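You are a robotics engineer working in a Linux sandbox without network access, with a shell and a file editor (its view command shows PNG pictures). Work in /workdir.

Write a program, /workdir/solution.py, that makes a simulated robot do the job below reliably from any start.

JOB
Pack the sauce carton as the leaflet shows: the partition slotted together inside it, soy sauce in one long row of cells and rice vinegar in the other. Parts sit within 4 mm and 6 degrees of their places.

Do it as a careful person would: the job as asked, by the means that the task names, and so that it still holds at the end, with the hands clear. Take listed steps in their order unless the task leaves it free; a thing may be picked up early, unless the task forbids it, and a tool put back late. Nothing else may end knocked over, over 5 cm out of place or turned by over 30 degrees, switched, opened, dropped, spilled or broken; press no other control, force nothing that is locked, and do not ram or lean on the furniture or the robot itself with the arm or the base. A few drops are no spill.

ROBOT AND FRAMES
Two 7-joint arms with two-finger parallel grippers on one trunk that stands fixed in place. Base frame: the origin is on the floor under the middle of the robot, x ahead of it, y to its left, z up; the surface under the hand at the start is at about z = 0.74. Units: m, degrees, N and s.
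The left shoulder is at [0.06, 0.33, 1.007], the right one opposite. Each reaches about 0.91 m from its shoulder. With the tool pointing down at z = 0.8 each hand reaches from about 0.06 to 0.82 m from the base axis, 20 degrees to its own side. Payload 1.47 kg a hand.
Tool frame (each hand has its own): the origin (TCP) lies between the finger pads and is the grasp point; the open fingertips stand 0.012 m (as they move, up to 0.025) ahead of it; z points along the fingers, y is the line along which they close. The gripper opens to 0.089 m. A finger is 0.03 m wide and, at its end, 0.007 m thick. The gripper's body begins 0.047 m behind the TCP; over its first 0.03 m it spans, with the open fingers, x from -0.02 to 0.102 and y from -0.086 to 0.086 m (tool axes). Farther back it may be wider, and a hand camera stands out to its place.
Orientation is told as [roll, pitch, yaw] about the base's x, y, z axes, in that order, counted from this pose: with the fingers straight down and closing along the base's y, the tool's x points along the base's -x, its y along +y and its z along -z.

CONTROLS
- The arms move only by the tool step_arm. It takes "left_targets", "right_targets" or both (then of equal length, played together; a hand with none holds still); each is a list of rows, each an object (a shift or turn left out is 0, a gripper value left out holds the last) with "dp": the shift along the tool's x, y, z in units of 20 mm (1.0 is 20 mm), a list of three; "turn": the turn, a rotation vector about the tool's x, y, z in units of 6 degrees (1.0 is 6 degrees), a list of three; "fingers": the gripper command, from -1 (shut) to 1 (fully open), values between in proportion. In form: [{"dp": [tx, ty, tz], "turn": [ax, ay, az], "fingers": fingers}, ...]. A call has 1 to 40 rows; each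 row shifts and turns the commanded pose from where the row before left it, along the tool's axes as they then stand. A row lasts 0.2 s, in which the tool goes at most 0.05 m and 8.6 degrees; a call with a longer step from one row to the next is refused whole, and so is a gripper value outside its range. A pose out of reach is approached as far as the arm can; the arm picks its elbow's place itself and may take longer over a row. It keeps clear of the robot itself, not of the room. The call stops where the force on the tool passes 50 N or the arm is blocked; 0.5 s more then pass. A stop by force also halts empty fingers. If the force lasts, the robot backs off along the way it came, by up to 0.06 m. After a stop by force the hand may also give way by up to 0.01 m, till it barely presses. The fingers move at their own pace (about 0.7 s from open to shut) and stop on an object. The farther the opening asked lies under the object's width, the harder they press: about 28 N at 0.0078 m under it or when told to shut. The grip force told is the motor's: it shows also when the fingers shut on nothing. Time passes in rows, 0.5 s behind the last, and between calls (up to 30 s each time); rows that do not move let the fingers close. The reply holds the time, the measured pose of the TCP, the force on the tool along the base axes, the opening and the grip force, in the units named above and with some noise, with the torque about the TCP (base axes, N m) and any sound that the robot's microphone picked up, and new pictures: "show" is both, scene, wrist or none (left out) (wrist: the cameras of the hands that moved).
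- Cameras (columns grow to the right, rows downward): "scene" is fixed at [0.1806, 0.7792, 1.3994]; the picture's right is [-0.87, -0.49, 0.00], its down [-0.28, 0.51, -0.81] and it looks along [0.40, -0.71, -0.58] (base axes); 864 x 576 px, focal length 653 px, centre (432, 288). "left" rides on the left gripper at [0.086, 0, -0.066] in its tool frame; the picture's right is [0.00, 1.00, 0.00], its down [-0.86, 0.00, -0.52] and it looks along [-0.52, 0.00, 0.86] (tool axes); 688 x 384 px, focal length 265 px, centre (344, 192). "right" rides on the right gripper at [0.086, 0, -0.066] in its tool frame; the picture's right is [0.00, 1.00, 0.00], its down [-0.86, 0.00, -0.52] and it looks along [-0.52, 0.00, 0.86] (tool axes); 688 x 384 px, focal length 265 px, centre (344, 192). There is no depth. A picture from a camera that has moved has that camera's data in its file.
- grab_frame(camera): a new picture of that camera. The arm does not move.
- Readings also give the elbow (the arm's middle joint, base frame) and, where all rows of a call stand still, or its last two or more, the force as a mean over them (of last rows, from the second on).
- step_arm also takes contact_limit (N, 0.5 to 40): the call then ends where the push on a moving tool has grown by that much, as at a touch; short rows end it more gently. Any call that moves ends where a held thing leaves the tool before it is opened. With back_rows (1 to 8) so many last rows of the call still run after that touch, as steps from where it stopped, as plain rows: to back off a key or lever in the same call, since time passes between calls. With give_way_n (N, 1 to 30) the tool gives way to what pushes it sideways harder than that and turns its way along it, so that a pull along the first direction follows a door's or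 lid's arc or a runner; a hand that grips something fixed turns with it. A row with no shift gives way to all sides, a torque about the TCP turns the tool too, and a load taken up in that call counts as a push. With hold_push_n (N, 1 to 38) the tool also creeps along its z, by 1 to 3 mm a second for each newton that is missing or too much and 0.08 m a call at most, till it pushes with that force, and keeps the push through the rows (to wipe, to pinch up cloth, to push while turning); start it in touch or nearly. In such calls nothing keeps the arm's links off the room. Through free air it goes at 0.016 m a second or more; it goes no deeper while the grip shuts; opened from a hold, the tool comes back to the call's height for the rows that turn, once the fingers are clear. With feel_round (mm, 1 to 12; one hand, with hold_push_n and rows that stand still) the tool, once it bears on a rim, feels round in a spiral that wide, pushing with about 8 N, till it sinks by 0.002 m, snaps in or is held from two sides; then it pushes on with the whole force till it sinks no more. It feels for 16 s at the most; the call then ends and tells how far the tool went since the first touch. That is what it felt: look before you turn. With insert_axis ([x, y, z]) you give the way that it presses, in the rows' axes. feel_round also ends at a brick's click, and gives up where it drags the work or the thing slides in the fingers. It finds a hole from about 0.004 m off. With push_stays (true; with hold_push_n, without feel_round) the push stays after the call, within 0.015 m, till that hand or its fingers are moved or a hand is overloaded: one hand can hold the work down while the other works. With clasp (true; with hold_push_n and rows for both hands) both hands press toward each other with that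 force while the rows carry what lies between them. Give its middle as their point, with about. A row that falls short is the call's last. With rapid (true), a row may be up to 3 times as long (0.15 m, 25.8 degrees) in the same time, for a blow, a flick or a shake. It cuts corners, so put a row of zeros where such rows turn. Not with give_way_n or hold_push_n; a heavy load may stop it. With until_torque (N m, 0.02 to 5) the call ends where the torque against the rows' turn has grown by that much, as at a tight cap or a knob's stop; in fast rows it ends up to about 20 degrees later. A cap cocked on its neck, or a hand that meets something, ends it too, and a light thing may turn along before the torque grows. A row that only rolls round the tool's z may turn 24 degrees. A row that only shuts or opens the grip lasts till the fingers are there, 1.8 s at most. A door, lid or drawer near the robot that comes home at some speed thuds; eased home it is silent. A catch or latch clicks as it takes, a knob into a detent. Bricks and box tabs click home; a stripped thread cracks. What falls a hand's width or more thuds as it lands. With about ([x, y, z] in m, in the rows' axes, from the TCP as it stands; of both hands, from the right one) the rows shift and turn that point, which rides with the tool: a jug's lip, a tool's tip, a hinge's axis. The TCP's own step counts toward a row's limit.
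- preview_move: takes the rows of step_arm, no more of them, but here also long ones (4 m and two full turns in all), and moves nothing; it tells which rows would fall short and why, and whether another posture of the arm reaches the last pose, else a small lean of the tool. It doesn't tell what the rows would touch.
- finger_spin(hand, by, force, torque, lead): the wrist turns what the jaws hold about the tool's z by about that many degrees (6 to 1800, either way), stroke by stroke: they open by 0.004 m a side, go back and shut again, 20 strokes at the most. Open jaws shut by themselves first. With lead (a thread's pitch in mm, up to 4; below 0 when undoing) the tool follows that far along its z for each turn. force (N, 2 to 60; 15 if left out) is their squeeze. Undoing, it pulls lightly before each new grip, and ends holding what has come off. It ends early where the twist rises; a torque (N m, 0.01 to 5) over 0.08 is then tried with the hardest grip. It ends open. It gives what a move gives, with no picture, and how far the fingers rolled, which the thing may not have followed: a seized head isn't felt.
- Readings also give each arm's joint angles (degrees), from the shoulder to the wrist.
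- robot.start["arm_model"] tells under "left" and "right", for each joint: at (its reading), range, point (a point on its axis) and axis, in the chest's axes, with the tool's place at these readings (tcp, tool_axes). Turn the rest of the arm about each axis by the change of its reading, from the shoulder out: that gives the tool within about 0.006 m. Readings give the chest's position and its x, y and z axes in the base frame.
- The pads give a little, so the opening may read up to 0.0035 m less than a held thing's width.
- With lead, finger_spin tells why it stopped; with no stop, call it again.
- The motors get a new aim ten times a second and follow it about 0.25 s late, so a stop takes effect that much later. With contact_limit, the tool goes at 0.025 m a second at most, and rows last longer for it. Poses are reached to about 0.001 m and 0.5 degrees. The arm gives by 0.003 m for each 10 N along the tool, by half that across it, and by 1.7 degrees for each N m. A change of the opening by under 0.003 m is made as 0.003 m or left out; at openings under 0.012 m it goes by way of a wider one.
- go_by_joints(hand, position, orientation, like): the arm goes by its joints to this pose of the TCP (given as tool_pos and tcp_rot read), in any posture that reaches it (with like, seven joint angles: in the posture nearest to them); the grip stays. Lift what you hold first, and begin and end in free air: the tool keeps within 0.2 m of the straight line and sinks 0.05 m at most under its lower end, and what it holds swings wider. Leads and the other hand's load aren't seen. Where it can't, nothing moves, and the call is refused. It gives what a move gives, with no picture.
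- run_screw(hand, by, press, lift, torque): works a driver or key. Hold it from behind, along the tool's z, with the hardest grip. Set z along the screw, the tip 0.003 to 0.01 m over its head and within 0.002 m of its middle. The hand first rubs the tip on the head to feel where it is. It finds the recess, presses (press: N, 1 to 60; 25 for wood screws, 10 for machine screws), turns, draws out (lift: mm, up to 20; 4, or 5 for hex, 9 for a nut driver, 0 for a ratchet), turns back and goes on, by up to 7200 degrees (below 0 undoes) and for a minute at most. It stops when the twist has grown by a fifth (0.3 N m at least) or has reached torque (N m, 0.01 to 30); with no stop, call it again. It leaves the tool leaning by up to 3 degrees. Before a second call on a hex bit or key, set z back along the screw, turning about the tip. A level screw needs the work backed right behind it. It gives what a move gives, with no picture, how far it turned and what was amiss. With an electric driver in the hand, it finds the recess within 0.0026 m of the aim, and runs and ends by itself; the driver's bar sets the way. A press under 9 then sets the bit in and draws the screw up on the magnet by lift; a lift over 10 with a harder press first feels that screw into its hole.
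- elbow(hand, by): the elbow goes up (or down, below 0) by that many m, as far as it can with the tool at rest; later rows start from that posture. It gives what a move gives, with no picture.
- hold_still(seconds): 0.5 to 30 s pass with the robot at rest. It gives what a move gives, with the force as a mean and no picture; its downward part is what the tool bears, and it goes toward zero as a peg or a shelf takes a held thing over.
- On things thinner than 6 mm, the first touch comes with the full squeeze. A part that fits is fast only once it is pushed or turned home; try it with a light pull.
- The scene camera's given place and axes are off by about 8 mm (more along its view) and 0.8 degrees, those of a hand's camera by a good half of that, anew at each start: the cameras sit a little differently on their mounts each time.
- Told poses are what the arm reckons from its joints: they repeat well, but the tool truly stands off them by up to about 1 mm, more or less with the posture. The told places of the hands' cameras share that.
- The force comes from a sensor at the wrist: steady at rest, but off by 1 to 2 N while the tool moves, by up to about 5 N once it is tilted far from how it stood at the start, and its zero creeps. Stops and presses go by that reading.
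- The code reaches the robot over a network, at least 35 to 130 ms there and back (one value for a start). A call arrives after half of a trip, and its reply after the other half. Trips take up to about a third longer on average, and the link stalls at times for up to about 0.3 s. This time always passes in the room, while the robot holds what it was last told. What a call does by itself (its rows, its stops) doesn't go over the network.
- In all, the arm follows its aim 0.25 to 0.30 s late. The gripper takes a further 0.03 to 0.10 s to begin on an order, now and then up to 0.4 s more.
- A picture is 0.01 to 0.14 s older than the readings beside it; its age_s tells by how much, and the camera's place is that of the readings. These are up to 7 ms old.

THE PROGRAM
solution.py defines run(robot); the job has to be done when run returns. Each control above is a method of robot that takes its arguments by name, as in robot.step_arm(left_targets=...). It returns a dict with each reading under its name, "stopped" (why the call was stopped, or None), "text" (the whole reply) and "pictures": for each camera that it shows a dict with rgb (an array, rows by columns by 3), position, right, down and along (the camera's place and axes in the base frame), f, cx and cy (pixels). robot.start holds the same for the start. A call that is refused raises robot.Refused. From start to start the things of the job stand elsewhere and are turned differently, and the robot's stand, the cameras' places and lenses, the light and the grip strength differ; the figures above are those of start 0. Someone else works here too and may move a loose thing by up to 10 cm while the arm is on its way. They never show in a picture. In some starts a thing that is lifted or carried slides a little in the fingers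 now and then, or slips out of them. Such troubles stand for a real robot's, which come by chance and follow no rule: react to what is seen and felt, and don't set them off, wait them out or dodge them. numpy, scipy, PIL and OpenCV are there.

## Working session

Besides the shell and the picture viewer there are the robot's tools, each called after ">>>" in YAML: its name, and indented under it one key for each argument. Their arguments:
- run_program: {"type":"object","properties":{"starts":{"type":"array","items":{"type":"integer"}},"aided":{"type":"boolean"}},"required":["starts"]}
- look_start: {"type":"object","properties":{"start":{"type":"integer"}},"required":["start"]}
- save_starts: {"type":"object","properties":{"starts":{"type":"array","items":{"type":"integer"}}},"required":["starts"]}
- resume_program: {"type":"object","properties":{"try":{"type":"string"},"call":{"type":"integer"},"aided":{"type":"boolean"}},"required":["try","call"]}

Start 0 reads:
t: 0.0
left_tool_pos: [0.3659, 0.1378, 1.0779]
left_tcp_rot: [0.0, 0.0, -0.1]
left_ft_force: [0.0, 0.0, 0.0]
left_moment: [0.0, 0.0, 0.0]
left_width: 0.0888
left_grasp_force: 0.1
left_joint angles: [61.3, -25.1, -22.9, 120.8, -9.6, 82.7, -138.5]
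left_elbow: [0.0388, 0.4109, 1.2929]
right_tool_pos: [0.4278, -0.1788, 1.0787]
right_tcp_rot: [-0.2, -0.2, -0.1]
right_ft_force: [0.0, 0.0, 0.0]
right_moment: [0.0, 0.0, 0.0]
right_width: 0.0888
right_grasp_force: 0.0
right_joint angles: [83.1, -26.4, -47.9, 114.2, -19.7, 84.5, -139.6]
right_elbow: [0.087, -0.4329, 1.2849]
chest position: [0.0001, 0.0001, 1.0069]
chest axes: [[1.0, 0.0004, 0.0], [-0.0004, 1.0, 0.0], [0.0, 0.0, 1.0]]
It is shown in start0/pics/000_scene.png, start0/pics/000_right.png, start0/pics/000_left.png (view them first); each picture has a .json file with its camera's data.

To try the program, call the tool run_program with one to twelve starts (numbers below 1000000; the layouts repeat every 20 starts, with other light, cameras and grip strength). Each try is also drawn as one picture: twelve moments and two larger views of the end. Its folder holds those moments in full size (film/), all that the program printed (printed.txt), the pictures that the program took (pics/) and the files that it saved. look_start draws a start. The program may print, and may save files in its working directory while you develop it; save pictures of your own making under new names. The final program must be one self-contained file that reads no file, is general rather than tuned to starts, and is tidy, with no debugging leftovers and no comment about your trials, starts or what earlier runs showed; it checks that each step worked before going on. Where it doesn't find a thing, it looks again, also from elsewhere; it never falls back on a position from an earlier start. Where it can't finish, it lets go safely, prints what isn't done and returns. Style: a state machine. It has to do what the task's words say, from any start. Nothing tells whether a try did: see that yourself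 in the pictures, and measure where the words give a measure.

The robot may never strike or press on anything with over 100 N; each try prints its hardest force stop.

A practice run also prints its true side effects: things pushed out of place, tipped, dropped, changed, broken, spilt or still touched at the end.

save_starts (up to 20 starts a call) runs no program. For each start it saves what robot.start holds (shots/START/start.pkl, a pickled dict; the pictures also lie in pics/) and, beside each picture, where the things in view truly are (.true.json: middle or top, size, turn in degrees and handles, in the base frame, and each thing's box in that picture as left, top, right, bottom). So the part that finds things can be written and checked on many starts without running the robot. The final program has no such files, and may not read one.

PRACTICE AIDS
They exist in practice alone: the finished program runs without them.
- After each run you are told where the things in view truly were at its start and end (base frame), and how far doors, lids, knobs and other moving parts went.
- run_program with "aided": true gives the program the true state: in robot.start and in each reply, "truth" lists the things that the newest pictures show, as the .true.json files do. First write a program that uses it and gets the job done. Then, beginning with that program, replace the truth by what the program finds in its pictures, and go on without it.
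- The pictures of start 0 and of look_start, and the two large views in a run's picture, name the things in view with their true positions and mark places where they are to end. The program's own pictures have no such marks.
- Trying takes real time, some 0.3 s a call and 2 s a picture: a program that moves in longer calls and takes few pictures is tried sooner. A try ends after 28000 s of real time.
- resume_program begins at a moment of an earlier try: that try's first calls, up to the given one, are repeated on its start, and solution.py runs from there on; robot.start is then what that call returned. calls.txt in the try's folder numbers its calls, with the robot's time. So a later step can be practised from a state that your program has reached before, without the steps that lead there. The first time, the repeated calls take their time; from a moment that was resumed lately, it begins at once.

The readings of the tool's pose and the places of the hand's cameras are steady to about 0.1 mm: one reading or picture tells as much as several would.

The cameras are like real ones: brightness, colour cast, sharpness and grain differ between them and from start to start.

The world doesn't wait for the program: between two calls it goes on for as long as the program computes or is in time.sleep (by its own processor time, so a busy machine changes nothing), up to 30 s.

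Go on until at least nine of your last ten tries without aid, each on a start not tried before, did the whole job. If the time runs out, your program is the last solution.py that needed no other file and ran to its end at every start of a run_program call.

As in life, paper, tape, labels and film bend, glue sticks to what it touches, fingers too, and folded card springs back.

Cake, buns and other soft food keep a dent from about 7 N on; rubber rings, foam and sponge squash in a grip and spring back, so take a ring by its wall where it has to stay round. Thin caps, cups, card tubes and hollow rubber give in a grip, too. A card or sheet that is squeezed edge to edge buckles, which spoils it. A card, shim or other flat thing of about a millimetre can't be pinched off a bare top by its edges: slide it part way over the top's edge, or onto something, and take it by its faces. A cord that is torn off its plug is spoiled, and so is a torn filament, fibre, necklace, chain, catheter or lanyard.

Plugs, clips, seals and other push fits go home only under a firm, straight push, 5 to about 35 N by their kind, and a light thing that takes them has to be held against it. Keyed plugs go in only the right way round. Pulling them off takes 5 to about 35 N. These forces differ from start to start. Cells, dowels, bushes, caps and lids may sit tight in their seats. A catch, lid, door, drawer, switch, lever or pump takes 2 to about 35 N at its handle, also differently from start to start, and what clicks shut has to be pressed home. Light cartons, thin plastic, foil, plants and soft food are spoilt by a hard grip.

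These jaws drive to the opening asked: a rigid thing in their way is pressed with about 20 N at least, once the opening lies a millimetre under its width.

```bash
cd /workdir; ls -laR . | head -50; cat start0/pics/*.json; nproc; free -g; python3 -c "import cv2, scipy, numpy; print(cv2.__version__, scipy.__version__, numpy.__version__)"; python3 --version; pip list 2>/dev/null
```

```text
.:
total 16
drwxr-xr-x  4 agent agent 4096 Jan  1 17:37 .
drwxr-xr-x 22 root  root  4096 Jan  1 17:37 ..
drwxr-xr-x  2 agent agent 4096 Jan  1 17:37 pics
drwxr-xr-x  3 agent agent 4096 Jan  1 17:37 start0

./pics:
total 8
drwxr-xr-x 2 agent agent 4096 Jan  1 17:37 .
drwxr-xr-x 4 agent agent 4096 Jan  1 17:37 ..

./start0:
total 12
drwxr-xr-x 3 agent agent 4096 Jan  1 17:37 .
drwxr-xr-x 4 agent agent 4096 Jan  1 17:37 ..
drwxr-xr-x 2 agent agent 4096 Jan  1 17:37 pics

./start0/pics:
total 1452
drwxr-xr-x 2 agent agent   4096 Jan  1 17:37 .
drwxr-xr-x 3 agent agent   4096 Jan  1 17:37 ..
-rw-r--r-- 1 agent agent    190 Jan  1  1970 000_left.json
-rw-r--r-- 1 agent agent 402074 Jan  1  1970 000_left.png
-rw-r--r-- 1 agent agent    194 Jan  1  1970 000_right.json
-rw-r--r-- 1 agent agent 339441 Jan  1  1970 000_right.png
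-rw-r--r-- 1 agent agent    199 Jan  1  1970 000_scene.json
-rw-r--r-- 1 agent agent 717865 Jan  1  1970 000_scene.png
{"position": [0.2791, 0.1383, 1.144], "right": [0.0016, 1.0, 0.0011], "down": [0.856, -0.002, 0.5169], "along": [0.5169, 0.0001, -0.856], "f": 264.7, "cx": 344.0, "cy": 192.0, "age_s": 0.03}{"position": [0.3411, -0.1792, 1.1444], "right": [0.0015, 1.0, -0.0025], "down": [0.8539, 0.0, 0.5204], "along": [0.5204, -0.0028, -0.8539], "f": 264.7, "cx": 344.0, "cy": 192.0, "age_s": 0.049}{"position": [0.1806, 0.7792, 1.3994], "right": [-0.8742, -0.4856, 0.0], "down": [-0.2817, 0.5072, -0.8145], "along": [0.3955, -0.7121, -0.5801], "f": 653.3, "cx": 432.0, "cy": 288.0, "age_s": 0.094}2
               total        used        free      shared  buff/cache   available
Mem:               3           0           3           0           0           3
Swap:              0           0           0
4.12.0 1.16.1 2.3.5
Python 3.13.15
```

View /workdir/start0/pics/000_scene.png

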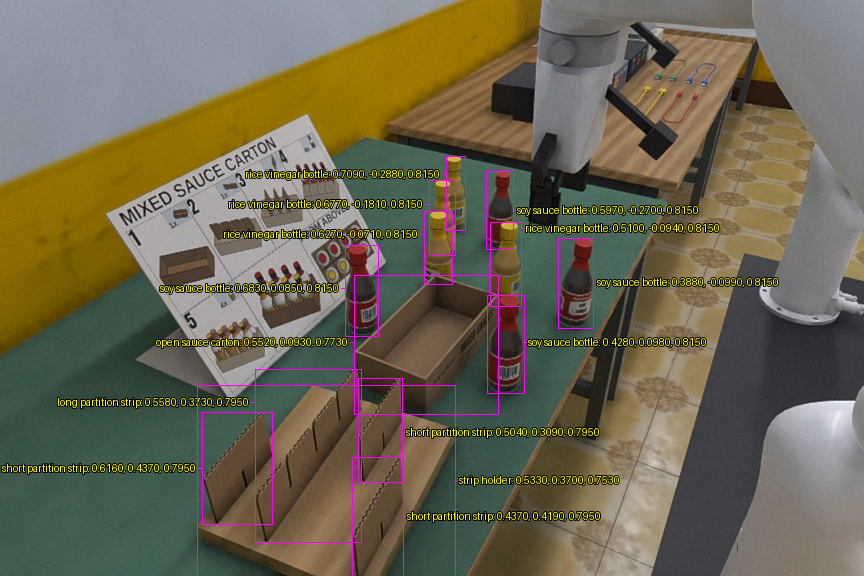

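View /workdir/start0/pics/000_right.png

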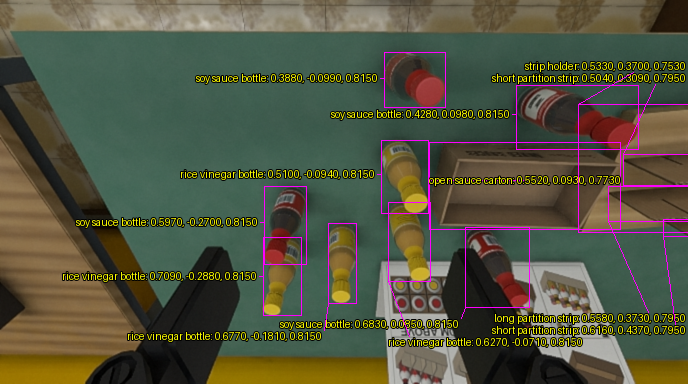

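View /workdir/start0/pics/000_left.png

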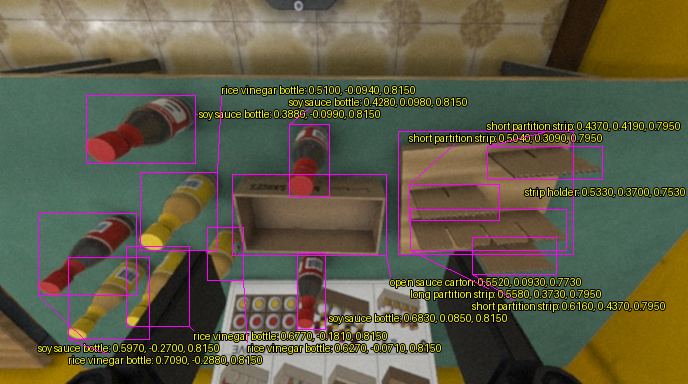

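>>> save_starts:
  starts: [0,1,2,3,4,5,6,7,8,9,10,11,12,13,14,15,16,17,18,19]

```text
shots/0: start.pkl, pics/000_scene.true.json, pics/000_right.true.json, pics/000_left.true.json
shots/1: start.pkl, pics/000_scene.true.json, pics/000_right.true.json, pics/000_left.true.json
shots/2: start.pkl, pics/000_scene.true.json, pics/000_right.true.json, pics/000_left.true.json
shots/3: start.pkl, pics/000_scene.true.json, pics/000_right.true.json, pics/000_left.true.json
shots/4: start.pkl, pics/000_scene.true.json, pics/000_right.true.json, pics/000_left.true.json
shots/5: start.pkl, pics/000_scene.true.json, pics/000_right.true.json, pics/000_left.true.json
shots/6: start.pkl, pics/000_scene.true.json, pics/000_right.true.json, pics/000_left.true.json
shots/7: start.pkl, pics/000_scene.true.json, pics/000_right.true.json, pics/000_left.true.json
shots/8: start.pkl, pics/000_scene.true.json, pics/000_right.true.json, pics/000_left.true.json
shots/9: start.pkl, pics/000_scene.true.json, pics/000_right.true.json, pics/000_left.true.json
shots/10: start.pkl, pics/000_scene.true.json, pics/000_right.true.json, pics/000_left.true.json
shots/11: start.pkl, pics/000_scene.true.json, pics/000_right.true.json, pics/000_left.true.json
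shots/12: start.pkl, pics/000_scene.true.json, pics/000_right.true.json, pics/000_left.true.json
shots/13: start.pkl, pics/000_scene.true.json, pics/000_right.true.json, pics/000_left.true.json
shots/14: start.pkl, pics/000_scene.true.json, pics/000_right.true.json, pics/000_left.true.json
shots/15: start.pkl, pics/000_scene.true.json, pics/000_right.true.json, pics/000_left.true.json
shots/16: start.pkl, pics/000_scene.true.json, pics/000_right.true.json, pics/000_left.true.json
shots/17: start.pkl, pics/000_scene.true.json, pics/000_right.true.json, pics/000_left.true.json
shots/18: start.pkl, pics/000_scene.true.json, pics/000_right.true.json, pics/000_left.true.json
shots/19: start.pkl, pics/000_scene.true.json, pics/000_right.true.json, pics/000_left.true.json
```

```bash
cd /workdir; ls -R shots/0; cat shots/0/pics/000_scene.true.json; python3 -c "
import pickle
d=pickle.load(open('shots/0/start.pkl','rb'))
for k,v in d.items():
    if k=='pictures':
        for c,p in v.items(): print(c,{a:(b if a!='rgb' else b.shape) for a,b in p.items()})
    else: print(k,':',v)
"
```

```text
shots/0:
pics
start.pkl

shots/0/pics:
000_left.json
000_left.png
000_left.true.json
000_right.json
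000_right.png
000_right.true.json
000_scene.json
000_scene.png
000_scene.true.json
{"time_s": 0.0, "things": [{"name": "open sauce carton", "centre": [0.552, 0.093, 0.773], "size": [0.229, 0.117, 0.066], "yaw": -92.0, "tilt": 0, "foot_top_z": [0.74, 0.806], "box": [354, 275, 498, 414]}, {"name": "long partition strip", "centre": [0.558, 0.373, 0.795], "size": [0.219, 0.004, 0.09], "yaw": -84.0, "tilt": 0, "foot_top_z": [0.75, 0.84], "box": [255, 369, 361, 542]}, {"name": "short partition strip", "centre": [0.504, 0.309, 0.795], "size": [0.107, 0.004, 0.09], "yaw": -84.0, "tilt": 0, "foot_top_z": [0.75, 0.84], "box": [358, 378, 402, 482]}, {"name": "short partition strip", "centre": [0.616, 0.437, 0.795], "size": [0.107, 0.004, 0.09], "yaw": -84.0, "tilt": 0, "foot_top_z": [0.75, 0.84], "box": [202, 412, 272, 524]}, {"name": "short partition strip", "centre": [0.437, 0.419, 0.795], "size": [0.107, 0.004, 0.09], "yaw": -84.0, "tilt": 0, "foot_top_z": [0.75, 0.84], "box": [352, 457, 403, 576]}, {"name": "soy sauce bottle", "centre": [0.683, 0.085, 0.815], "size": [0.048, 0.048, 0.15], "yaw": 11.0, "tilt": 0, "foot_top_z": [0.74, 0.89], "box": [345, 245, 378, 336]}, {"name": "soy sauce bottle", "centre": [0.597, -0.27, 0.815], "size": [0.048, 0.048, 0.15], "yaw": 43.0, "tilt": 0, "foot_top_z": [0.74, 0.89], "box": [486, 171, 513, 249]}, {"name": "soy sauce bottle", "centre": [0.388, -0.099, 0.815], "size": [0.048, 0.048, 0.15], "yaw": -134.0, "tilt": 0, "foot_top_z": [0.74, 0.89], "box": [558, 238, 593, 328]}, {"name": "soy sauce bottle", "centre": [0.428, 0.098, 0.815], "size": [0.048, 0.048, 0.15], "yaw": -21.0, "tilt": 0, "foot_top_z": [0.74, 0.89], "box": [487, 295, 524, 393]}, {"name": "rice vinegar bottle", "centre": [0.677, -0.181, 0.815], "size": [0.048, 0.048, 0.15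], "yaw": 83.0, "tilt": 0, "foot_top_z": [0.74, 0.89], "box": [429, 180, 455, 255]}, {"name": "rice vinegar bottle", "centre": [0.51, -0.094, 0.815], "size": [0.048, 0.048, 0.15], "yaw": 28.0, "tilt": 0, "foot_top_z": [0.74, 0.89], "box": [490, 222, 521, 306]}, {"name": "rice vinegar bottle", "centre": [0.709, -0.288, 0.815], "size": [0.048, 0.048, 0.15], "yaw": -13.0, "tilt": 0, "foot_top_z": [0.74, 0.89], "box": [446, 156, 465, 230]}, {"name": "rice vinegar bottle", "centre": [0.627, -0.071, 0.815], "size": [0.048, 0.048, 0.15], "yaw": 166.0, "tilt": 0, "foot_top_z": [0.74, 0.89], "box": [424, 211, 452, 284]}, {"name": "strip holder", "centre": [0.533, 0.37, 0.753], "size": [0.25, 0.215, 0.026], "yaw": -84.0, "tilt": 0, "foot_top_z": [0.74, 0.766], "box": [197, 385, 455, 576]}]}stopped : None
text : t: 0.0
left_tool_pos: [0.3659, 0.1378, 1.0779]
left_tcp_rot: [0.0, 0.0, -0.1]
left_ft_force: [0.0, 0.0, 0.0]
left_moment: [0.0, 0.0, 0.0]
left_width: 0.0888
left_grasp_force: 0.1
left_joint angles: [61.3, -25.1, -22.9, 120.8, -9.6, 82.7, -138.5]
left_elbow: [0.0388, 0.4109, 1.2929]
right_tool_pos: [0.4278, -0.1788, 1.0787]
right_tcp_rot: [-0.2, -0.2, -0.1]
right_ft_force: [0.0, 0.0, 0.0]
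right_moment: [0.0, 0.0, 0.0]
right_width: 0.0888
right_grasp_force: 0.0
right_joint angles: [83.1, -26.4, -47.9, 114.2, -19.7, 84.5, -139.6]
right_elbow: [0.087, -0.4329, 1.2849]
chest position: [0.0001, 0.0001, 1.0069]
chest axes: [[1.0, 0.0004, 0.0], [-0.0004, 1.0, 0.0], [0.0, 0.0, 1.0]]
t : 0.0
left_tool_pos : [0.3659, 0.1378, 1.0779]
left_tcp_rot : [0.0, 0.0, -0.1]
left_ft_force : [0.0, 0.0, 0.0]
left_moment : [0.0, 0.0, 0.0]
left_width : 0.0888
left_grasp_force : 0.1
left_joint angles : [61.3, -25.1, -22.9, 120.8, -9.6, 82.7, -138.5]
left_elbow : [0.0388, 0.4109, 1.2929]
right_tool_pos : [0.4278, -0.1788, 1.0787]
right_tcp_rot : [-0.2, -0.2, -0.1]
right_ft_force : [0.0, 0.0, 0.0]
right_moment : [0.0, 0.0, 0.0]
right_width : 0.0888
right_grasp_force : 0.0
right_joint angles : [83.1, -26.4, -47.9, 114.2, -19.7, 84.5, -139.6]
right_elbow : [0.087, -0.4329, 1.2849]
chest position : [0.0001, 0.0001, 1.0069]
chest axes : [[1.0, 0.0004, 0.0], [-0.0004, 1.0, 0.0], [0.0, 0.0, 1.0]]
scene {'position': array([0.1806, 0.7792, 1.3994]), 'right': array([-0.8742, -0.4856,  0.    ]), 'down': array([-0.2817,  0.5072, -0.8145]), 'along': array([ 0.3955, -0.7121, -0.5801]), 'f': 653.3, 'cx': 432.0, 'cy': 288.0, 'age_s': 0.094, 'rgb': (576, 864, 3)}
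right {'position': array([ 0.3411, -0.1792,  1.1444]), 'right': array([ 0.0015,  1.    , -0.0025]), 'down': array([0.8539, 0.    , 0.5204]), 'along': array([ 0.5204, -0.0028, -0.8539]), 'f': 264.7, 'cx': 344.0, 'cy': 192.0, 'age_s': 0.049, 'rgb': (384, 688, 3)}
left {'position': array([0.2791, 0.1383, 1.144 ]), 'right': array([0.0016, 1.    , 0.0011]), 'down': array([ 0.856 , -0.002 ,  0.5169]), 'along': array([ 5.169e-01,  1.000e-04, -8.560e-01]), 'f': 264.7, 'cx': 344.0, 'cy': 192.0, 'age_s': 0.03, 'rgb': (384, 688, 3)}
arm_model : {'left': {'at': [61.29, -25.13, -22.9, 120.82, -9.58, 82.66, -138.52], 'range': [[-175.0, 175.0], [-116.0, 118.0], [-175.0, 175.0], [-3.0, 181.0], [-175.0, 175.0], [-95.0, 178.0], [-175.0, 175.0]], 'point': [[0.06, 0.33, 0.0], [0.06, 0.33, 0.0], [0.0002, 0.4391, 0.2653], [0.0392, 0.4105, 0.2858], [0.3091, 0.1882, 0.3178], [0.3091, 0.1882, 0.3178], [0.3659, 0.1377, 0.2208]], 'axis': [[0.0, 0.0, -1.0], [0.877, 0.4804, 0.0], [0.204, -0.3724, -0.9054], [0.6387, 0.7515, -0.1652], [-0.7417, 0.6584, 0.1279], [0.6639, 0.7479, -0.0001], [0.0002, -0.0001, 1.0]], 'slides': [False, False, False, False, False, False, False], 'tcp': [0.3659, 0.1377, 0.071], 'tool_axes': [[-1.0, 0.002, 0.0002], [0.002, 1.0, 0.0001], [-0.0002, 0.0001, -1.0]]}, 'right': {'at': [83.13, -26.41, -47.91, 114.19, -19.65, 84.48, -139.59], 'range': [[-175.0, 175.0], [-116.0, 118.0], [-175.0, 175.0], [-3.0, 181.0], [-175.0, 175.0], [-95.0, 178.0], [-175.0, 175.0]], 'point': [[0.06, -0.33, 0.0], [0.06, -0.33, 0.0], [0.0444, -0.4594, 0.2624], [0.0869, -0.4327, 0.2781], [0.3689, -0.2274, 0.3183], [0.3689, -0.2274, 0.3183], [0.4272, -0.1785, 0.2214]], 'axis': [[0.0, 0.0, 1.0], [-0.9928, 0.1196, 0.0], [-0.0532, -0.4415, 0.8957], [-0.586, 0.7401, 0.33], [0.7594, 0.6437, -0.0951], [-0.647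, 0.7625, -0.0051], [0.0041, -0.0032, -1.0]], 'slides': [False, False, False, False, False, False, False], 'tcp': [0.4278, -0.179, 0.0716], 'tool_axes': [[-1.0, 0.0017, -0.0041], [0.0018, 1.0, -0.0032], [0.0041, -0.0032, -1.0]]}}
```

```bash
cd /workdir; mkdir -p dev; cat > dev/layouts.py <<'E'
import pickle,json,numpy as np
for s in range(20):
    d=pickle.load(open(f'shots/{s}/start.pkl','rb'))
    th={}
    for c in ['scene','left','right']:
        for t in json.load(open(f'shots/{s}/pics/000_{c}.true.json'))['things']:
            th[(t['name'],tuple(t['centre']))]=t
    print('==',s,'L',d['left_tool_pos'],d['left_tcp_rot'],'R',d['right_tool_pos'],d['right_tcp_rot'],'chest',d['chest position'],'scene',d['pictures']['scene']['position'],d['pictures']['scene']['f'],d['pictures']['left']['f'],d['pictures']['right']['f'])
    for t in th.values():
        if 'bottle' not in t['name']: print('   ',t['name'],t['centre'],t['size'],t['yaw'],t['tilt'],t['foot_top_z'])
    print('    soy',[t['centre'][:2] for t in th.values() if 'soy' in t['name']],[t['size'] for t in th.values() if 'soy' in t['name']][0])
    print('    vin',[t['centre'][:2] for t in th.values() if 'vin' in t['name']])
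E
python3 dev/layouts.py
```

```text
== 0 L [0.3659, 0.1378, 1.0779] [0.0, 0.0, -0.1] R [0.4278, -0.1788, 1.0787] [-0.2, -0.2, -0.1] chest [0.0001, 0.0001, 1.0069] scene [0.1806 0.7792 1.3994] 653.3 264.7 264.7
    open sauce carton [0.552, 0.093, 0.773] [0.229, 0.117, 0.066] -92.0 0 [0.74, 0.806]
    long partition strip [0.558, 0.373, 0.795] [0.219, 0.004, 0.09] -84.0 0 [0.75, 0.84]
    short partition strip [0.504, 0.309, 0.795] [0.107, 0.004, 0.09] -84.0 0 [0.75, 0.84]
    short partition strip [0.616, 0.437, 0.795] [0.107, 0.004, 0.09] -84.0 0 [0.75, 0.84]
    short partition strip [0.437, 0.419, 0.795] [0.107, 0.004, 0.09] -84.0 0 [0.75, 0.84]
    strip holder [0.533, 0.37, 0.753] [0.25, 0.215, 0.026] -84.0 0 [0.74, 0.766]
    soy [[0.683, 0.085], [0.597, -0.27], [0.388, -0.099], [0.428, 0.098]] [0.048, 0.048, 0.15]
    vin [[0.677, -0.181], [0.51, -0.094], [0.709, -0.288], [0.627, -0.071]]
== 1 L [0.43, 0.1714, 1.0573] [0.1, 0.0, 0.0] R [0.5487, -0.2747, 1.0009] [0.0, 0.0, 0.1] chest [-0.0, 0.0, 1.0067] scene [ 0.0817 -0.7382  1.2041] 719.0 264.7 264.7
    open sauce carton [0.627, 0.09, 0.773] [0.229, 0.117, 0.066] 77.0 0 [0.74, 0.806]
    long partition strip [0.562, 0.368, 0.795] [0.219, 0.004, 0.09] -92.0 0 [0.75, 0.84]
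    short partition strip [0.5, 0.311, 0.795] [0.107, 0.004, 0.09] -92.0 0 [0.75, 0.84]
    short partition strip [0.629, 0.424, 0.795] [0.107, 0.004, 0.09] -92.0 0 [0.75, 0.84]
    short partition strip [0.449, 0.429, 0.795] [0.107, 0.004, 0.09] -92.0 0 [0.75, 0.84]
    strip holder [0.537, 0.368, 0.753] [0.25, 0.215, 0.026] -92.0 0 [0.74, 0.766]
    soy [[0.482, -0.005], [0.472, -0.266], [0.593, -0.191], [0.415, -0.407]] [0.048, 0.048, 0.15]
    vin [[0.563, -0.108], [0.818, -0.315], [0.661, -0.271], [0.71, -0.144]]
== 2 L [0.3906, 0.0267, 1.0497] [0.0, -0.1, 0.0] R [0.4293, -0.3732, 1.0141] [0.0, 0.0, 0.0] chest [-0.0002, -0.0, 1.0069] scene [0.2934 0.6596 1.454 ] 627.0 264.7 264.7
    open sauce carton [0.39, -0.095, 0.773] [0.229, 0.117, 0.066] -143.0 0 [0.74, 0.806]
    long partition strip [0.522, 0.229, 0.795] [0.219, 0.004, 0.09] -75.0 0 [0.75, 0.84]
    short partition strip [0.478, 0.158, 0.795] [0.107, 0.004, 0.09] -75.0 0 [0.75, 0.84]
    short partition strip [0.57, 0.302, 0.795] [0.107, 0.004, 0.09] -75.0 0 [0.75, 0.84]
    short partition strip [0.396, 0.256, 0.795] [0.107, 0.004, 0.09] -75.0 0 [0.75, 0.84]
    strip holder [0.497, 0.223, 0.753] [0.25, 0.215, 0.026] -75.0 0 [0.74, 0.766]
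    soy [[0.565, -0.191], [0.518, -0.345], [0.353, -0.499], [0.41, -0.327]] [0.048, 0.048, 0.15]
    vin [[0.651, -0.332], [0.427, -0.526], [0.571, -0.49], [0.296, -0.343]]
== 3 L [0.3807, 0.0919, 1.0686] [0.0, 0.0, 0.0] R [0.3788, -0.3107, 1.0675] [0.0, 0.0, 0.1] chest [-0.0001, -0.0, 1.0069] scene [-0.0412 -1.1803  2.0332] 791.3 264.7 264.7
    open sauce carton [0.593, 0.008, 0.773] [0.229, 0.117, 0.066] -100.0 0 [0.74, 0.806]
    long partition strip [0.56, 0.354, 0.795] [0.219, 0.004, 0.09] -67.0 0 [0.75, 0.84]
    short partition strip [0.527, 0.277, 0.795] [0.107, 0.004, 0.09] -67.0 0 [0.75, 0.84]
    short partition strip [0.597, 0.432, 0.795] [0.107, 0.004, 0.09] -67.0 0 [0.75, 0.84]
    short partition strip [0.431, 0.363, 0.795] [0.107, 0.004, 0.09] -67.0 0 [0.75, 0.84]
    strip holder [0.537, 0.344, 0.753] [0.25, 0.215, 0.026] -67.0 0 [0.74, 0.766]
    soy [[0.396, -0.247], [0.764, -0.321], [0.465, -0.124], [0.446, -0.33]] [0.048, 0.048, 0.15]
    vin [[0.71, -0.464], [0.402, 0.004], [0.6, -0.214], [0.451, -0.489]]
== 4 L [0.4335, 0.1619, 1.0401] [0.0, 0.0, 0.0] R [0.4173, -0.2004, 1.0745] [-0.1, -0.1, 0.1] chest [0.0001, -0.0002, 1.0069] scene [ 0.4627 -0.6654  1.565 ] 691.5 264.7 264.7
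    open sauce carton [0.578, 0.069, 0.773] [0.229, 0.117, 0.066] -90.0 0 [0.74, 0.806]
    long partition strip [0.576, 0.372, 0.795] [0.219, 0.004, 0.09] -82.0 0 [0.75, 0.84]
    short partition strip [0.525, 0.307, 0.795] [0.107, 0.004, 0.09] -82.0 0 [0.75, 0.84]
    short partition strip [0.633, 0.438, 0.795] [0.107, 0.004, 0.09] -82.0 0 [0.75, 0.84]
    short partition strip [0.454, 0.414, 0.795] [0.107, 0.004, 0.09] -82.0 0 [0.75, 0.84]
    strip holder [0.552, 0.369, 0.753] [0.25, 0.215, 0.026] -82.0 0 [0.74, 0.766]
    soy [[0.444, 0.006], [0.702, -0.224], [0.516, -0.166], [0.61, -0.134]] [0.048, 0.048, 0.15]
    vin [[0.869, -0.349], [0.702, 0.023], [0.432, -0.085], [0.716, -0.076]]
== 5 L [0.4888, 0.0796, 1.1031] [-0.1, -0.2, 0.1] R [0.4921, -0.3267, 1.0086] [0.1, 0.0, 0.1] chest [0.0001, -0.0, 1.007] scene [0.6078 0.6475 1.5163] 585.9 264.7 264.7
    open sauce carton [0.656, 0.025, 0.773] [0.229, 0.117, 0.066] -11.0 0 [0.74, 0.806]
    long partition strip [0.645, 0.254, 0.795] [0.219, 0.004, 0.09] -87.0 0 [0.75, 0.84]
    short partition strip [0.588, 0.193, 0.795] [0.107, 0.004, 0.09] -87.0 0 [0.75, 0.84]
    short partition strip [0.707, 0.315, 0.795] [0.107, 0.004, 0.09] -87.0 0 [0.75, 0.84]
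    short partition strip [0.527, 0.306, 0.795] [0.107, 0.004, 0.09] -87.0 0 [0.75, 0.84]
    strip holder [0.62, 0.252, 0.753] [0.25, 0.215, 0.026] -87.0 0 [0.74, 0.766]
    soy [[0.675, -0.556], [0.491, -0.511], [0.89, -0.286], [0.471, 0.013]] [0.048, 0.048, 0.15]
    vin [[0.729, -0.323], [0.538, -0.333], [0.655, -0.13], [0.637, -0.306]]
== 6 L [0.3856, 0.0687, 1.0638] [0.0, 0.0, 0.0] R [0.41, -0.2146, 1.0695] [-0.1, 0.0, 0.0] chest [0.0, -0.0001, 1.007] scene [0.0097 0.7218 1.39  ] 791.3 264.7 264.7
    open sauce carton [0.473, -0.037, 0.773] [0.229, 0.117, 0.066] -1.0 0 [0.74, 0.806]
    long partition strip [0.54, 0.362, 0.795] [0.219, 0.004, 0.09] -88.0 0 [0.75, 0.84]
    short partition strip [0.482, 0.302, 0.795] [0.107, 0.004, 0.09] -88.0 0 [0.75, 0.84]
    short partition strip [0.603, 0.422, 0.795] [0.107, 0.004, 0.09] -88.0 0 [0.75, 0.84]
    short partition strip [0.423, 0.416, 0.795] [0.107, 0.004, 0.09] -88.0 0 [0.75, 0.84]
    strip holder [0.515, 0.361, 0.753] [0.25, 0.215, 0.026] -88.0 0 [0.74, 0.766]
    soy [[0.378, 0.163], [0.589, -0.318], [0.423, -0.45], [0.547, -0.181]] [0.048, 0.048, 0.15]
    vin [[0.387, -0.16], [0.643, 0.073], [0.647, -0.178], [0.521, -0.429]]
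== 7 L [0.447, 0.1212, 1.0537] [0.1, -0.1, 0.1] R [0.4263, -0.18, 1.0154] [0.0, 0.0, 0.1] chest [0.0, 0.0001, 1.007] scene [0.053  0.744  1.4188] 637.1 264.7 264.7
    open sauce carton [0.536, 0.033, 0.773] [0.229, 0.117, 0.066] -65.0 0 [0.74, 0.806]
    long partition strip [0.445, 0.366, 0.795] [0.219, 0.004, 0.09] -98.0 0 [0.75, 0.84]
    short partition strip [0.378, 0.317, 0.795] [0.107, 0.004, 0.09] -98.0 0 [0.75, 0.84]
    short partition strip [0.517, 0.415, 0.795] [0.107, 0.004, 0.09] -98.0 0 [0.75, 0.84]
    short partition strip [0.339, 0.439, 0.795] [0.107, 0.004, 0.09] -98.0 0 [0.75, 0.84]
    strip holder [0.42, 0.369, 0.753] [0.25, 0.215, 0.026] -98.0 0 [0.74, 0.766]
    leaflet [0.772, -0.042, 0.873] [0.42, 0.193, 0.265] -90.0 0 [0.74, 1.005]
    soy [[0.625, -0.192], [0.324, -0.255], [0.356, -0.402], [0.387, 0.085]] [0.048, 0.048, 0.15]
    vin [[0.532, -0.205], [0.36, 0.003], [0.597, -0.295], [0.386, -0.137]]
== 8 L [0.3826, 0.0842, 1.1017] [0.0, 0.0, 0.1] R [0.4366, -0.3274, 1.0615] [0.0, 0.0, 0.1] chest [-0.0001, 0.0001, 1.0071] scene [-0.1954 -0.9041  2.2809] 791.3 264.7 264.7
    open sauce carton [0.542, -0.072, 0.773] [0.229, 0.117, 0.066] -77.0 0 [0.74, 0.806]
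    long partition strip [0.591, 0.228, 0.795] [0.219, 0.004, 0.09] -100.0 0 [0.75, 0.84]
    short partition strip [0.522, 0.182, 0.795] [0.107, 0.004, 0.09] -100.0 0 [0.75, 0.84]
    short partition strip [0.665, 0.274, 0.795] [0.107, 0.004, 0.09] -100.0 0 [0.75, 0.84]
    short partition strip [0.488, 0.305, 0.795] [0.107, 0.004, 0.09] -100.0 0 [0.75, 0.84]
    strip holder [0.567, 0.233, 0.753] [0.25, 0.215, 0.026] -100.0 0 [0.74, 0.766]
    soy [[0.723, -0.102], [0.466, -0.517], [0.554, -0.478], [0.768, -0.187]] [0.048, 0.048, 0.15]
    vin [[0.655, -0.241], [0.545, -0.316], [0.646, -0.495], [0.717, -0.362]]
== 9 L [0.4439, 0.1314, 1.0157] [0.0, 0.0, 0.1] R [0.4043, -0.2254, 1.0699] [0.0, 0.0, 0.0] chest [-0.0001, -0.0001, 1.0069] scene [ 0.0067 -0.918   1.2008] 791.3 264.7 264.7
    open sauce carton [0.399, 0.05, 0.773] [0.229, 0.117, 0.066] -155.0 0 [0.74, 0.806]
    long partition strip [0.39, 0.315, 0.795] [0.219, 0.004, 0.09] -79.0 0 [0.75, 0.84]
    short partition strip [0.342, 0.246, 0.795] [0.107, 0.004, 0.09] -79.0 0 [0.75, 0.84]
    short partition strip [0.442, 0.384, 0.795] [0.107, 0.004, 0.09] -79.0 0 [0.75, 0.84]
    short partition strip [0.266, 0.35, 0.795] [0.107, 0.004, 0.09] -79.0 0 [0.75, 0.84]
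    leaflet [0.681, 0.088, 0.873] [0.42, 0.193, 0.265] -82.0 0 [0.74, 1.005]
    strip holder [0.365, 0.31, 0.753] [0.25, 0.215, 0.026] -79.0 0 [0.74, 0.766]
    soy [[0.522, -0.292], [0.245, -0.412], [0.276, -0.097], [0.439, -0.213]] [0.048, 0.048, 0.15]
    vin [[0.432, -0.295], [0.299, -0.226], [0.39, -0.464], [0.628, -0.257]]
== 10 L [0.4785, 0.2142, 0.998] [0.0, 0.1, 0.1] R [0.4244, -0.1853, 1.008] [0.0, -0.2, 0.1] chest [-0.0001, -0.0, 1.0071] scene [0.058  0.2138 2.1619] 791.3 264.7 264.7
    open sauce carton [0.405, 0.112, 0.773] [0.229, 0.117, 0.066] 175.0 0 [0.74, 0.806]
    long partition strip [0.424, 0.389, 0.795] [0.219, 0.004, 0.09] -80.0 0 [0.75, 0.84]
    short partition strip [0.375, 0.322, 0.795] [0.107, 0.004, 0.09] -80.0 0 [0.75, 0.84]
    short partition strip [0.478, 0.458, 0.795] [0.107, 0.004, 0.09] -80.0 0 [0.75, 0.84]
    leaflet [0.717, 0.13, 0.873] [0.42, 0.193, 0.265] -96.0 0 [0.74, 1.005]
    strip holder [0.399, 0.385, 0.753] [0.25, 0.215, 0.026] -80.0 0 [0.74, 0.766]
    soy [[0.536, -0.031], [0.736, -0.14], [0.399, -0.252], [0.53, -0.146]] [0.048, 0.048, 0.15]
    vin [[0.418, -0.378], [0.305, -0.104], [0.511, -0.281], [0.627, -0.277]]
== 11 L [0.4625, -0.0165, 1.0282] [0.0, 0.0, 0.0] R [0.428, -0.477, 1.0051] [0.0, 0.0, 0.0] chest [-0.0002, -0.0, 1.0069] scene [0.0957 0.5518 2.0011] 791.3 264.7 264.7
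    open sauce carton [0.476, -0.026, 0.773] [0.229, 0.117, 0.066] 177.0 0 [0.74, 0.806]
    long partition strip [0.58, 0.234, 0.795] [0.219, 0.004, 0.09] -63.0 0 [0.75, 0.84]
    short partition strip [0.552, 0.155, 0.795] [0.107, 0.004, 0.09] -63.0 0 [0.75, 0.84]
    short partition strip [0.612, 0.315, 0.795] [0.107, 0.004, 0.09] -63.0 0 [0.75, 0.84]
    short partition strip [0.451, 0.234, 0.795] [0.107, 0.004, 0.09] -63.0 0 [0.75, 0.84]
    strip holder [0.557, 0.223, 0.753] [0.25, 0.215, 0.026] -63.0 0 [0.74, 0.766]
    soy [[0.406, -0.332], [0.515, -0.405], [0.611, -0.335], [0.64, -0.106]] [0.048, 0.048, 0.15]
    vin [[0.445, -0.524], [0.816, -0.41], [0.536, -0.177], [0.603, -0.457]]
== 12 L [0.3817, 0.0882, 1.0941] [0.0, 0.0, 0.0] R [0.4444, -0.3811, 0.9923] [0.0, 0.0, 0.0] chest [0.0001, -0.0002, 1.0071] scene [ 0.0307 -0.9328  2.2795] 791.3 264.7 264.7
    open sauce carton [0.57, -0.098, 0.773] [0.229, 0.117, 0.066] -94.0 0 [0.74, 0.806]
    long partition strip [0.642, 0.208, 0.795] [0.219, 0.004, 0.09] -95.0 0 [0.75, 0.84]
    short partition strip [0.577, 0.155, 0.795] [0.107, 0.004, 0.09] -95.0 0 [0.75, 0.84]
    short partition strip [0.712, 0.26, 0.795] [0.107, 0.004, 0.09] -95.0 0 [0.75, 0.84]
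    short partition strip [0.532, 0.275, 0.795] [0.107, 0.004, 0.09] -95.0 0 [0.75, 0.84]
    strip holder [0.617, 0.21, 0.753] [0.25, 0.215, 0.026] -95.0 0 [0.74, 0.766]
    soy [[0.576, -0.305], [0.686, -0.511], [0.735, -0.335], [0.442, 0.01]] [0.048, 0.048, 0.15]
    vin [[0.693, -0.106], [0.483, -0.485], [0.453, -0.172], [0.581, -0.506]]
== 13 L [0.4365, 0.1539, 0.9975] [0.0, 0.0, 0.1] R [0.4863, -0.3549, 0.9935] [0.0, 0.0, 0.0] chest [-0.0, 0.0, 1.0069] scene [-0.0605  0.5562  1.9503] 791.3 264.7 264.7
    open sauce carton [0.43, -0.005, 0.773] [0.229, 0.117, 0.066] -98.0 0 [0.74, 0.806]
    long partition strip [0.63, 0.266, 0.795] [0.219, 0.004, 0.09] -92.0 0 [0.75, 0.84]
    short partition strip [0.569, 0.21, 0.795] [0.107, 0.004, 0.09] -92.0 0 [0.75, 0.84]
    short partition strip [0.697, 0.322, 0.795] [0.107, 0.004, 0.09] -92.0 0 [0.75, 0.84]
    short partition strip [0.517, 0.328, 0.795] [0.107, 0.004, 0.09] -92.0 0 [0.75, 0.84]
    strip holder [0.605, 0.267, 0.753] [0.25, 0.215, 0.026] -92.0 0 [0.74, 0.766]
    soy [[0.713, -0.472], [0.514, -0.402], [0.433, -0.382], [0.563, 0.017]] [0.048, 0.048, 0.15]
    vin [[0.593, -0.127], [0.604, -0.549], [0.694, -0.235], [0.654, -0.312]]
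== 14 L [0.4492, 0.1117, 1.0366] [0.0, 0.0, 0.0] R [0.5012, -0.3344, 1.0345] [0.0, 0.0, 0.0] chest [-0.0001, -0.0, 1.0071] scene [-0.0976 -0.6389  1.4478] 791.3 264.7 264.7
    open sauce carton [0.393, 0.047, 0.773] [0.229, 0.117, 0.066] -8.0 0 [0.74, 0.806]
    long partition strip [0.55, 0.303, 0.795] [0.219, 0.004, 0.09] -93.0 0 [0.75, 0.84]
    short partition strip [0.487, 0.248, 0.795] [0.107, 0.004, 0.09] -93.0 0 [0.75, 0.84]
    short partition strip [0.617, 0.358, 0.795] [0.107, 0.004, 0.09] -93.0 0 [0.75, 0.84]
    short partition strip [0.438, 0.367, 0.795] [0.107, 0.004, 0.09] -93.0 0 [0.75, 0.84]
    strip holder [0.525, 0.305, 0.753] [0.25, 0.215, 0.026] -93.0 0 [0.74, 0.766]
    leaflet [0.799, -0.005, 0.873] [0.42, 0.193, 0.265] -98.0 0 [0.74, 1.005]
    soy [[0.528, -0.141], [0.504, -0.387], [0.599, -0.286], [0.353, -0.428]] [0.048, 0.048, 0.15]
    vin [[0.514, -0.479], [0.434, -0.293], [0.563, 0.001]]
== 15 L [0.3605, 0.1528, 1.1032] [-0.1, 0.1, 0.1] R [0.4227, -0.189, 1.0661] [0.0, -0.1, 0.0] chest [-0.0, -0.0, 1.007] scene [0.3914 0.7093 1.5802] 568.4 264.7 264.7
    open sauce carton [0.607, 0.004, 0.773] [0.229, 0.117, 0.066] 87.0 0 [0.74, 0.806]
    long partition strip [0.62, 0.35, 0.795] [0.219, 0.004, 0.09] -117.0 0 [0.75, 0.84]
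    short partition strip [0.541, 0.326, 0.795] [0.107, 0.004, 0.09] -117.0 0 [0.75, 0.84]
    short partition strip [0.705, 0.372, 0.795] [0.107, 0.004, 0.09] -117.0 0 [0.75, 0.84]
    short partition strip [0.544, 0.454, 0.795] [0.107, 0.004, 0.09] -117.0 0 [0.75, 0.84]
    soy [[0.627, -0.166], [0.498, -0.273], [0.681, -0.406], [0.672, -0.288]] [0.048, 0.048, 0.15]
    vin [[0.797, -0.094], [0.49, -0.145], [0.483, -0.372], [0.433, -0.001]]
== 16 L [0.4347, 0.1585, 1.0132] [0.0, 0.0, 0.0] R [0.3949, -0.2403, 1.0566] [0.0, 0.0, 0.1] chest [0.0, 0.0001, 1.0069] scene [0.0142 0.0123 2.2465] 791.3 264.7 264.7
    open sauce carton [0.381, 0.016, 0.773] [0.229, 0.117, 0.066] -149.0 0 [0.74, 0.806]
    long partition strip [0.384, 0.306, 0.795] [0.219, 0.004, 0.09] -97.0 0 [0.75, 0.84]
    short partition strip [0.318, 0.256, 0.795] [0.107, 0.004, 0.09] -97.0 0 [0.75, 0.84]
    short partition strip [0.456, 0.355, 0.795] [0.107, 0.004, 0.09] -97.0 0 [0.75, 0.84]
    short partition strip [0.278, 0.378, 0.795] [0.107, 0.004, 0.09] -97.0 0 [0.75, 0.84]
    strip holder [0.36, 0.309, 0.753] [0.25, 0.215, 0.026] -97.0 0 [0.74, 0.766]
    leaflet [0.752, -0.02, 0.873] [0.42, 0.193, 0.265] -83.0 0 [0.74, 1.005]
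    soy [[0.32, -0.276], [0.266, -0.419], [0.279, -0.194], [0.43, -0.419]] [0.048, 0.048, 0.15]
    vin [[0.436, -0.175], [0.558, -0.081], [0.411, -0.294], [0.526, -0.153]]
== 17 L [0.4529, 0.1893, 0.9963] [0.0, 0.0, 0.2] R [0.4283, -0.1755, 1.0719] [0.0, 0.0, 0.0] chest [0.0001, -0.0001, 1.0071] scene [0.0966 0.3358 2.1084] 791.3 264.7 264.7
    open sauce carton [0.535, 0.081, 0.773] [0.229, 0.117, 0.066] -156.0 0 [0.74, 0.806]
    long partition strip [0.618, 0.376, 0.795] [0.219, 0.004, 0.09] -87.0 0 [0.75, 0.84]
    short partition strip [0.561, 0.315, 0.795] [0.107, 0.004, 0.09] -87.0 0 [0.75, 0.84]
    short partition strip [0.679, 0.438, 0.795] [0.107, 0.004, 0.09] -87.0 0 [0.75, 0.84]
    short partition strip [0.5, 0.427, 0.795] [0.107, 0.004, 0.09] -87.0 0 [0.75, 0.84]
    strip holder [0.593, 0.375, 0.753] [0.25, 0.215, 0.026] -87.0 0 [0.74, 0.766]
    soy [[0.576, -0.076], [0.719, -0.043], [0.485, -0.298], [0.682, -0.278]] [0.048, 0.048, 0.15]
    vin [[0.49, -0.105], [0.588, -0.177], [0.395, -0.199], [0.491, -0.384]]
== 18 L [0.3571, 0.1605, 1.0876] [0.0, 0.0, 0.1] R [0.4352, -0.1586, 1.0658] [-0.1, -0.2, 0.1] chest [0.0001, -0.0003, 1.0069] scene [0.2617 0.4626 1.6997] 594.7 264.7 264.7
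    open sauce carton [0.684, -0.082, 0.773] [0.229, 0.117, 0.066] 4.0 0 [0.74, 0.806]
    long partition strip [0.672, 0.374, 0.795] [0.219, 0.004, 0.09] -93.0 0 [0.75, 0.84]
    short partition strip [0.609, 0.319, 0.795] [0.107, 0.004, 0.09] -93.0 0 [0.75, 0.84]
    short partition strip [0.74, 0.429, 0.795] [0.107, 0.004, 0.09] -93.0 0 [0.75, 0.84]
    short partition strip [0.56, 0.438, 0.795] [0.107, 0.004, 0.09] -93.0 0 [0.75, 0.84]
    soy [[0.623, -0.457], [0.71, -0.193], [0.471, -0.032], [0.61, 0.089]] [0.048, 0.048, 0.15]
    vin [[0.669, -0.333], [0.511, 0.048], [0.613, -0.242], [0.741, 0.113]]
== 19 L [0.4374, 0.3062, 1.0142] [0.0, 0.0, 0.0] R [0.4435, -0.1329, 1.0313] [0.0, 0.0, 0.0] chest [0.0, -0.0, 1.007] scene [0.0229 0.0693 1.7833] 564.6 264.7 264.7
    open sauce carton [0.351, 0.032, 0.773] [0.229, 0.117, 0.066] 122.0 0 [0.74, 0.806]
    long partition strip [0.379, 0.424, 0.795] [0.219, 0.004, 0.09] -86.0 0 [0.75, 0.84]
    short partition strip [0.323, 0.362, 0.795] [0.107, 0.004, 0.09] -86.0 0 [0.75, 0.84]
    short partition strip [0.44, 0.486, 0.795] [0.107, 0.004, 0.09] -86.0 0 [0.75, 0.84]
    short partition strip [0.261, 0.474, 0.795] [0.107, 0.004, 0.09] -86.0 0 [0.75, 0.84]
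    strip holder [0.354, 0.422, 0.753] [0.25, 0.215, 0.026] -86.0 0 [0.74, 0.766]
    leaflet [0.743, 0.162, 0.873] [0.42, 0.193, 0.265] -98.0 0 [0.74, 1.005]
    soy [[0.347, -0.21], [0.252, -0.193], [0.457, -0.212], [0.518, -0.031]] [0.048, 0.048, 0.15]
    vin [[0.663, -0.14], [0.28, -0.31], [0.421, -0.303], [0.549, 0.152]]
```

```bash
cd /workdir; cat > dev/mont.py <<'E'
import pickle,cv2,numpy as np
for k in range(0,20,4):
    ims=[pickle.load(open(f'shots/{s}/start.pkl','rb'))['pictures']['scene']['rgb'][:,:,::-1].copy() for s in range(k,k+4)]
    for i,im in enumerate(ims): cv2.putText(im,str(k+i),(10,30),0,1,(0,0,255),2)
    cv2.imwrite(f'dev/m{k}.jpg',np.vstack([np.hstack(ims[:2]),np.hstack(ims[2:])]))
E
python3 dev/mont.py
```

```text
(no output)
```

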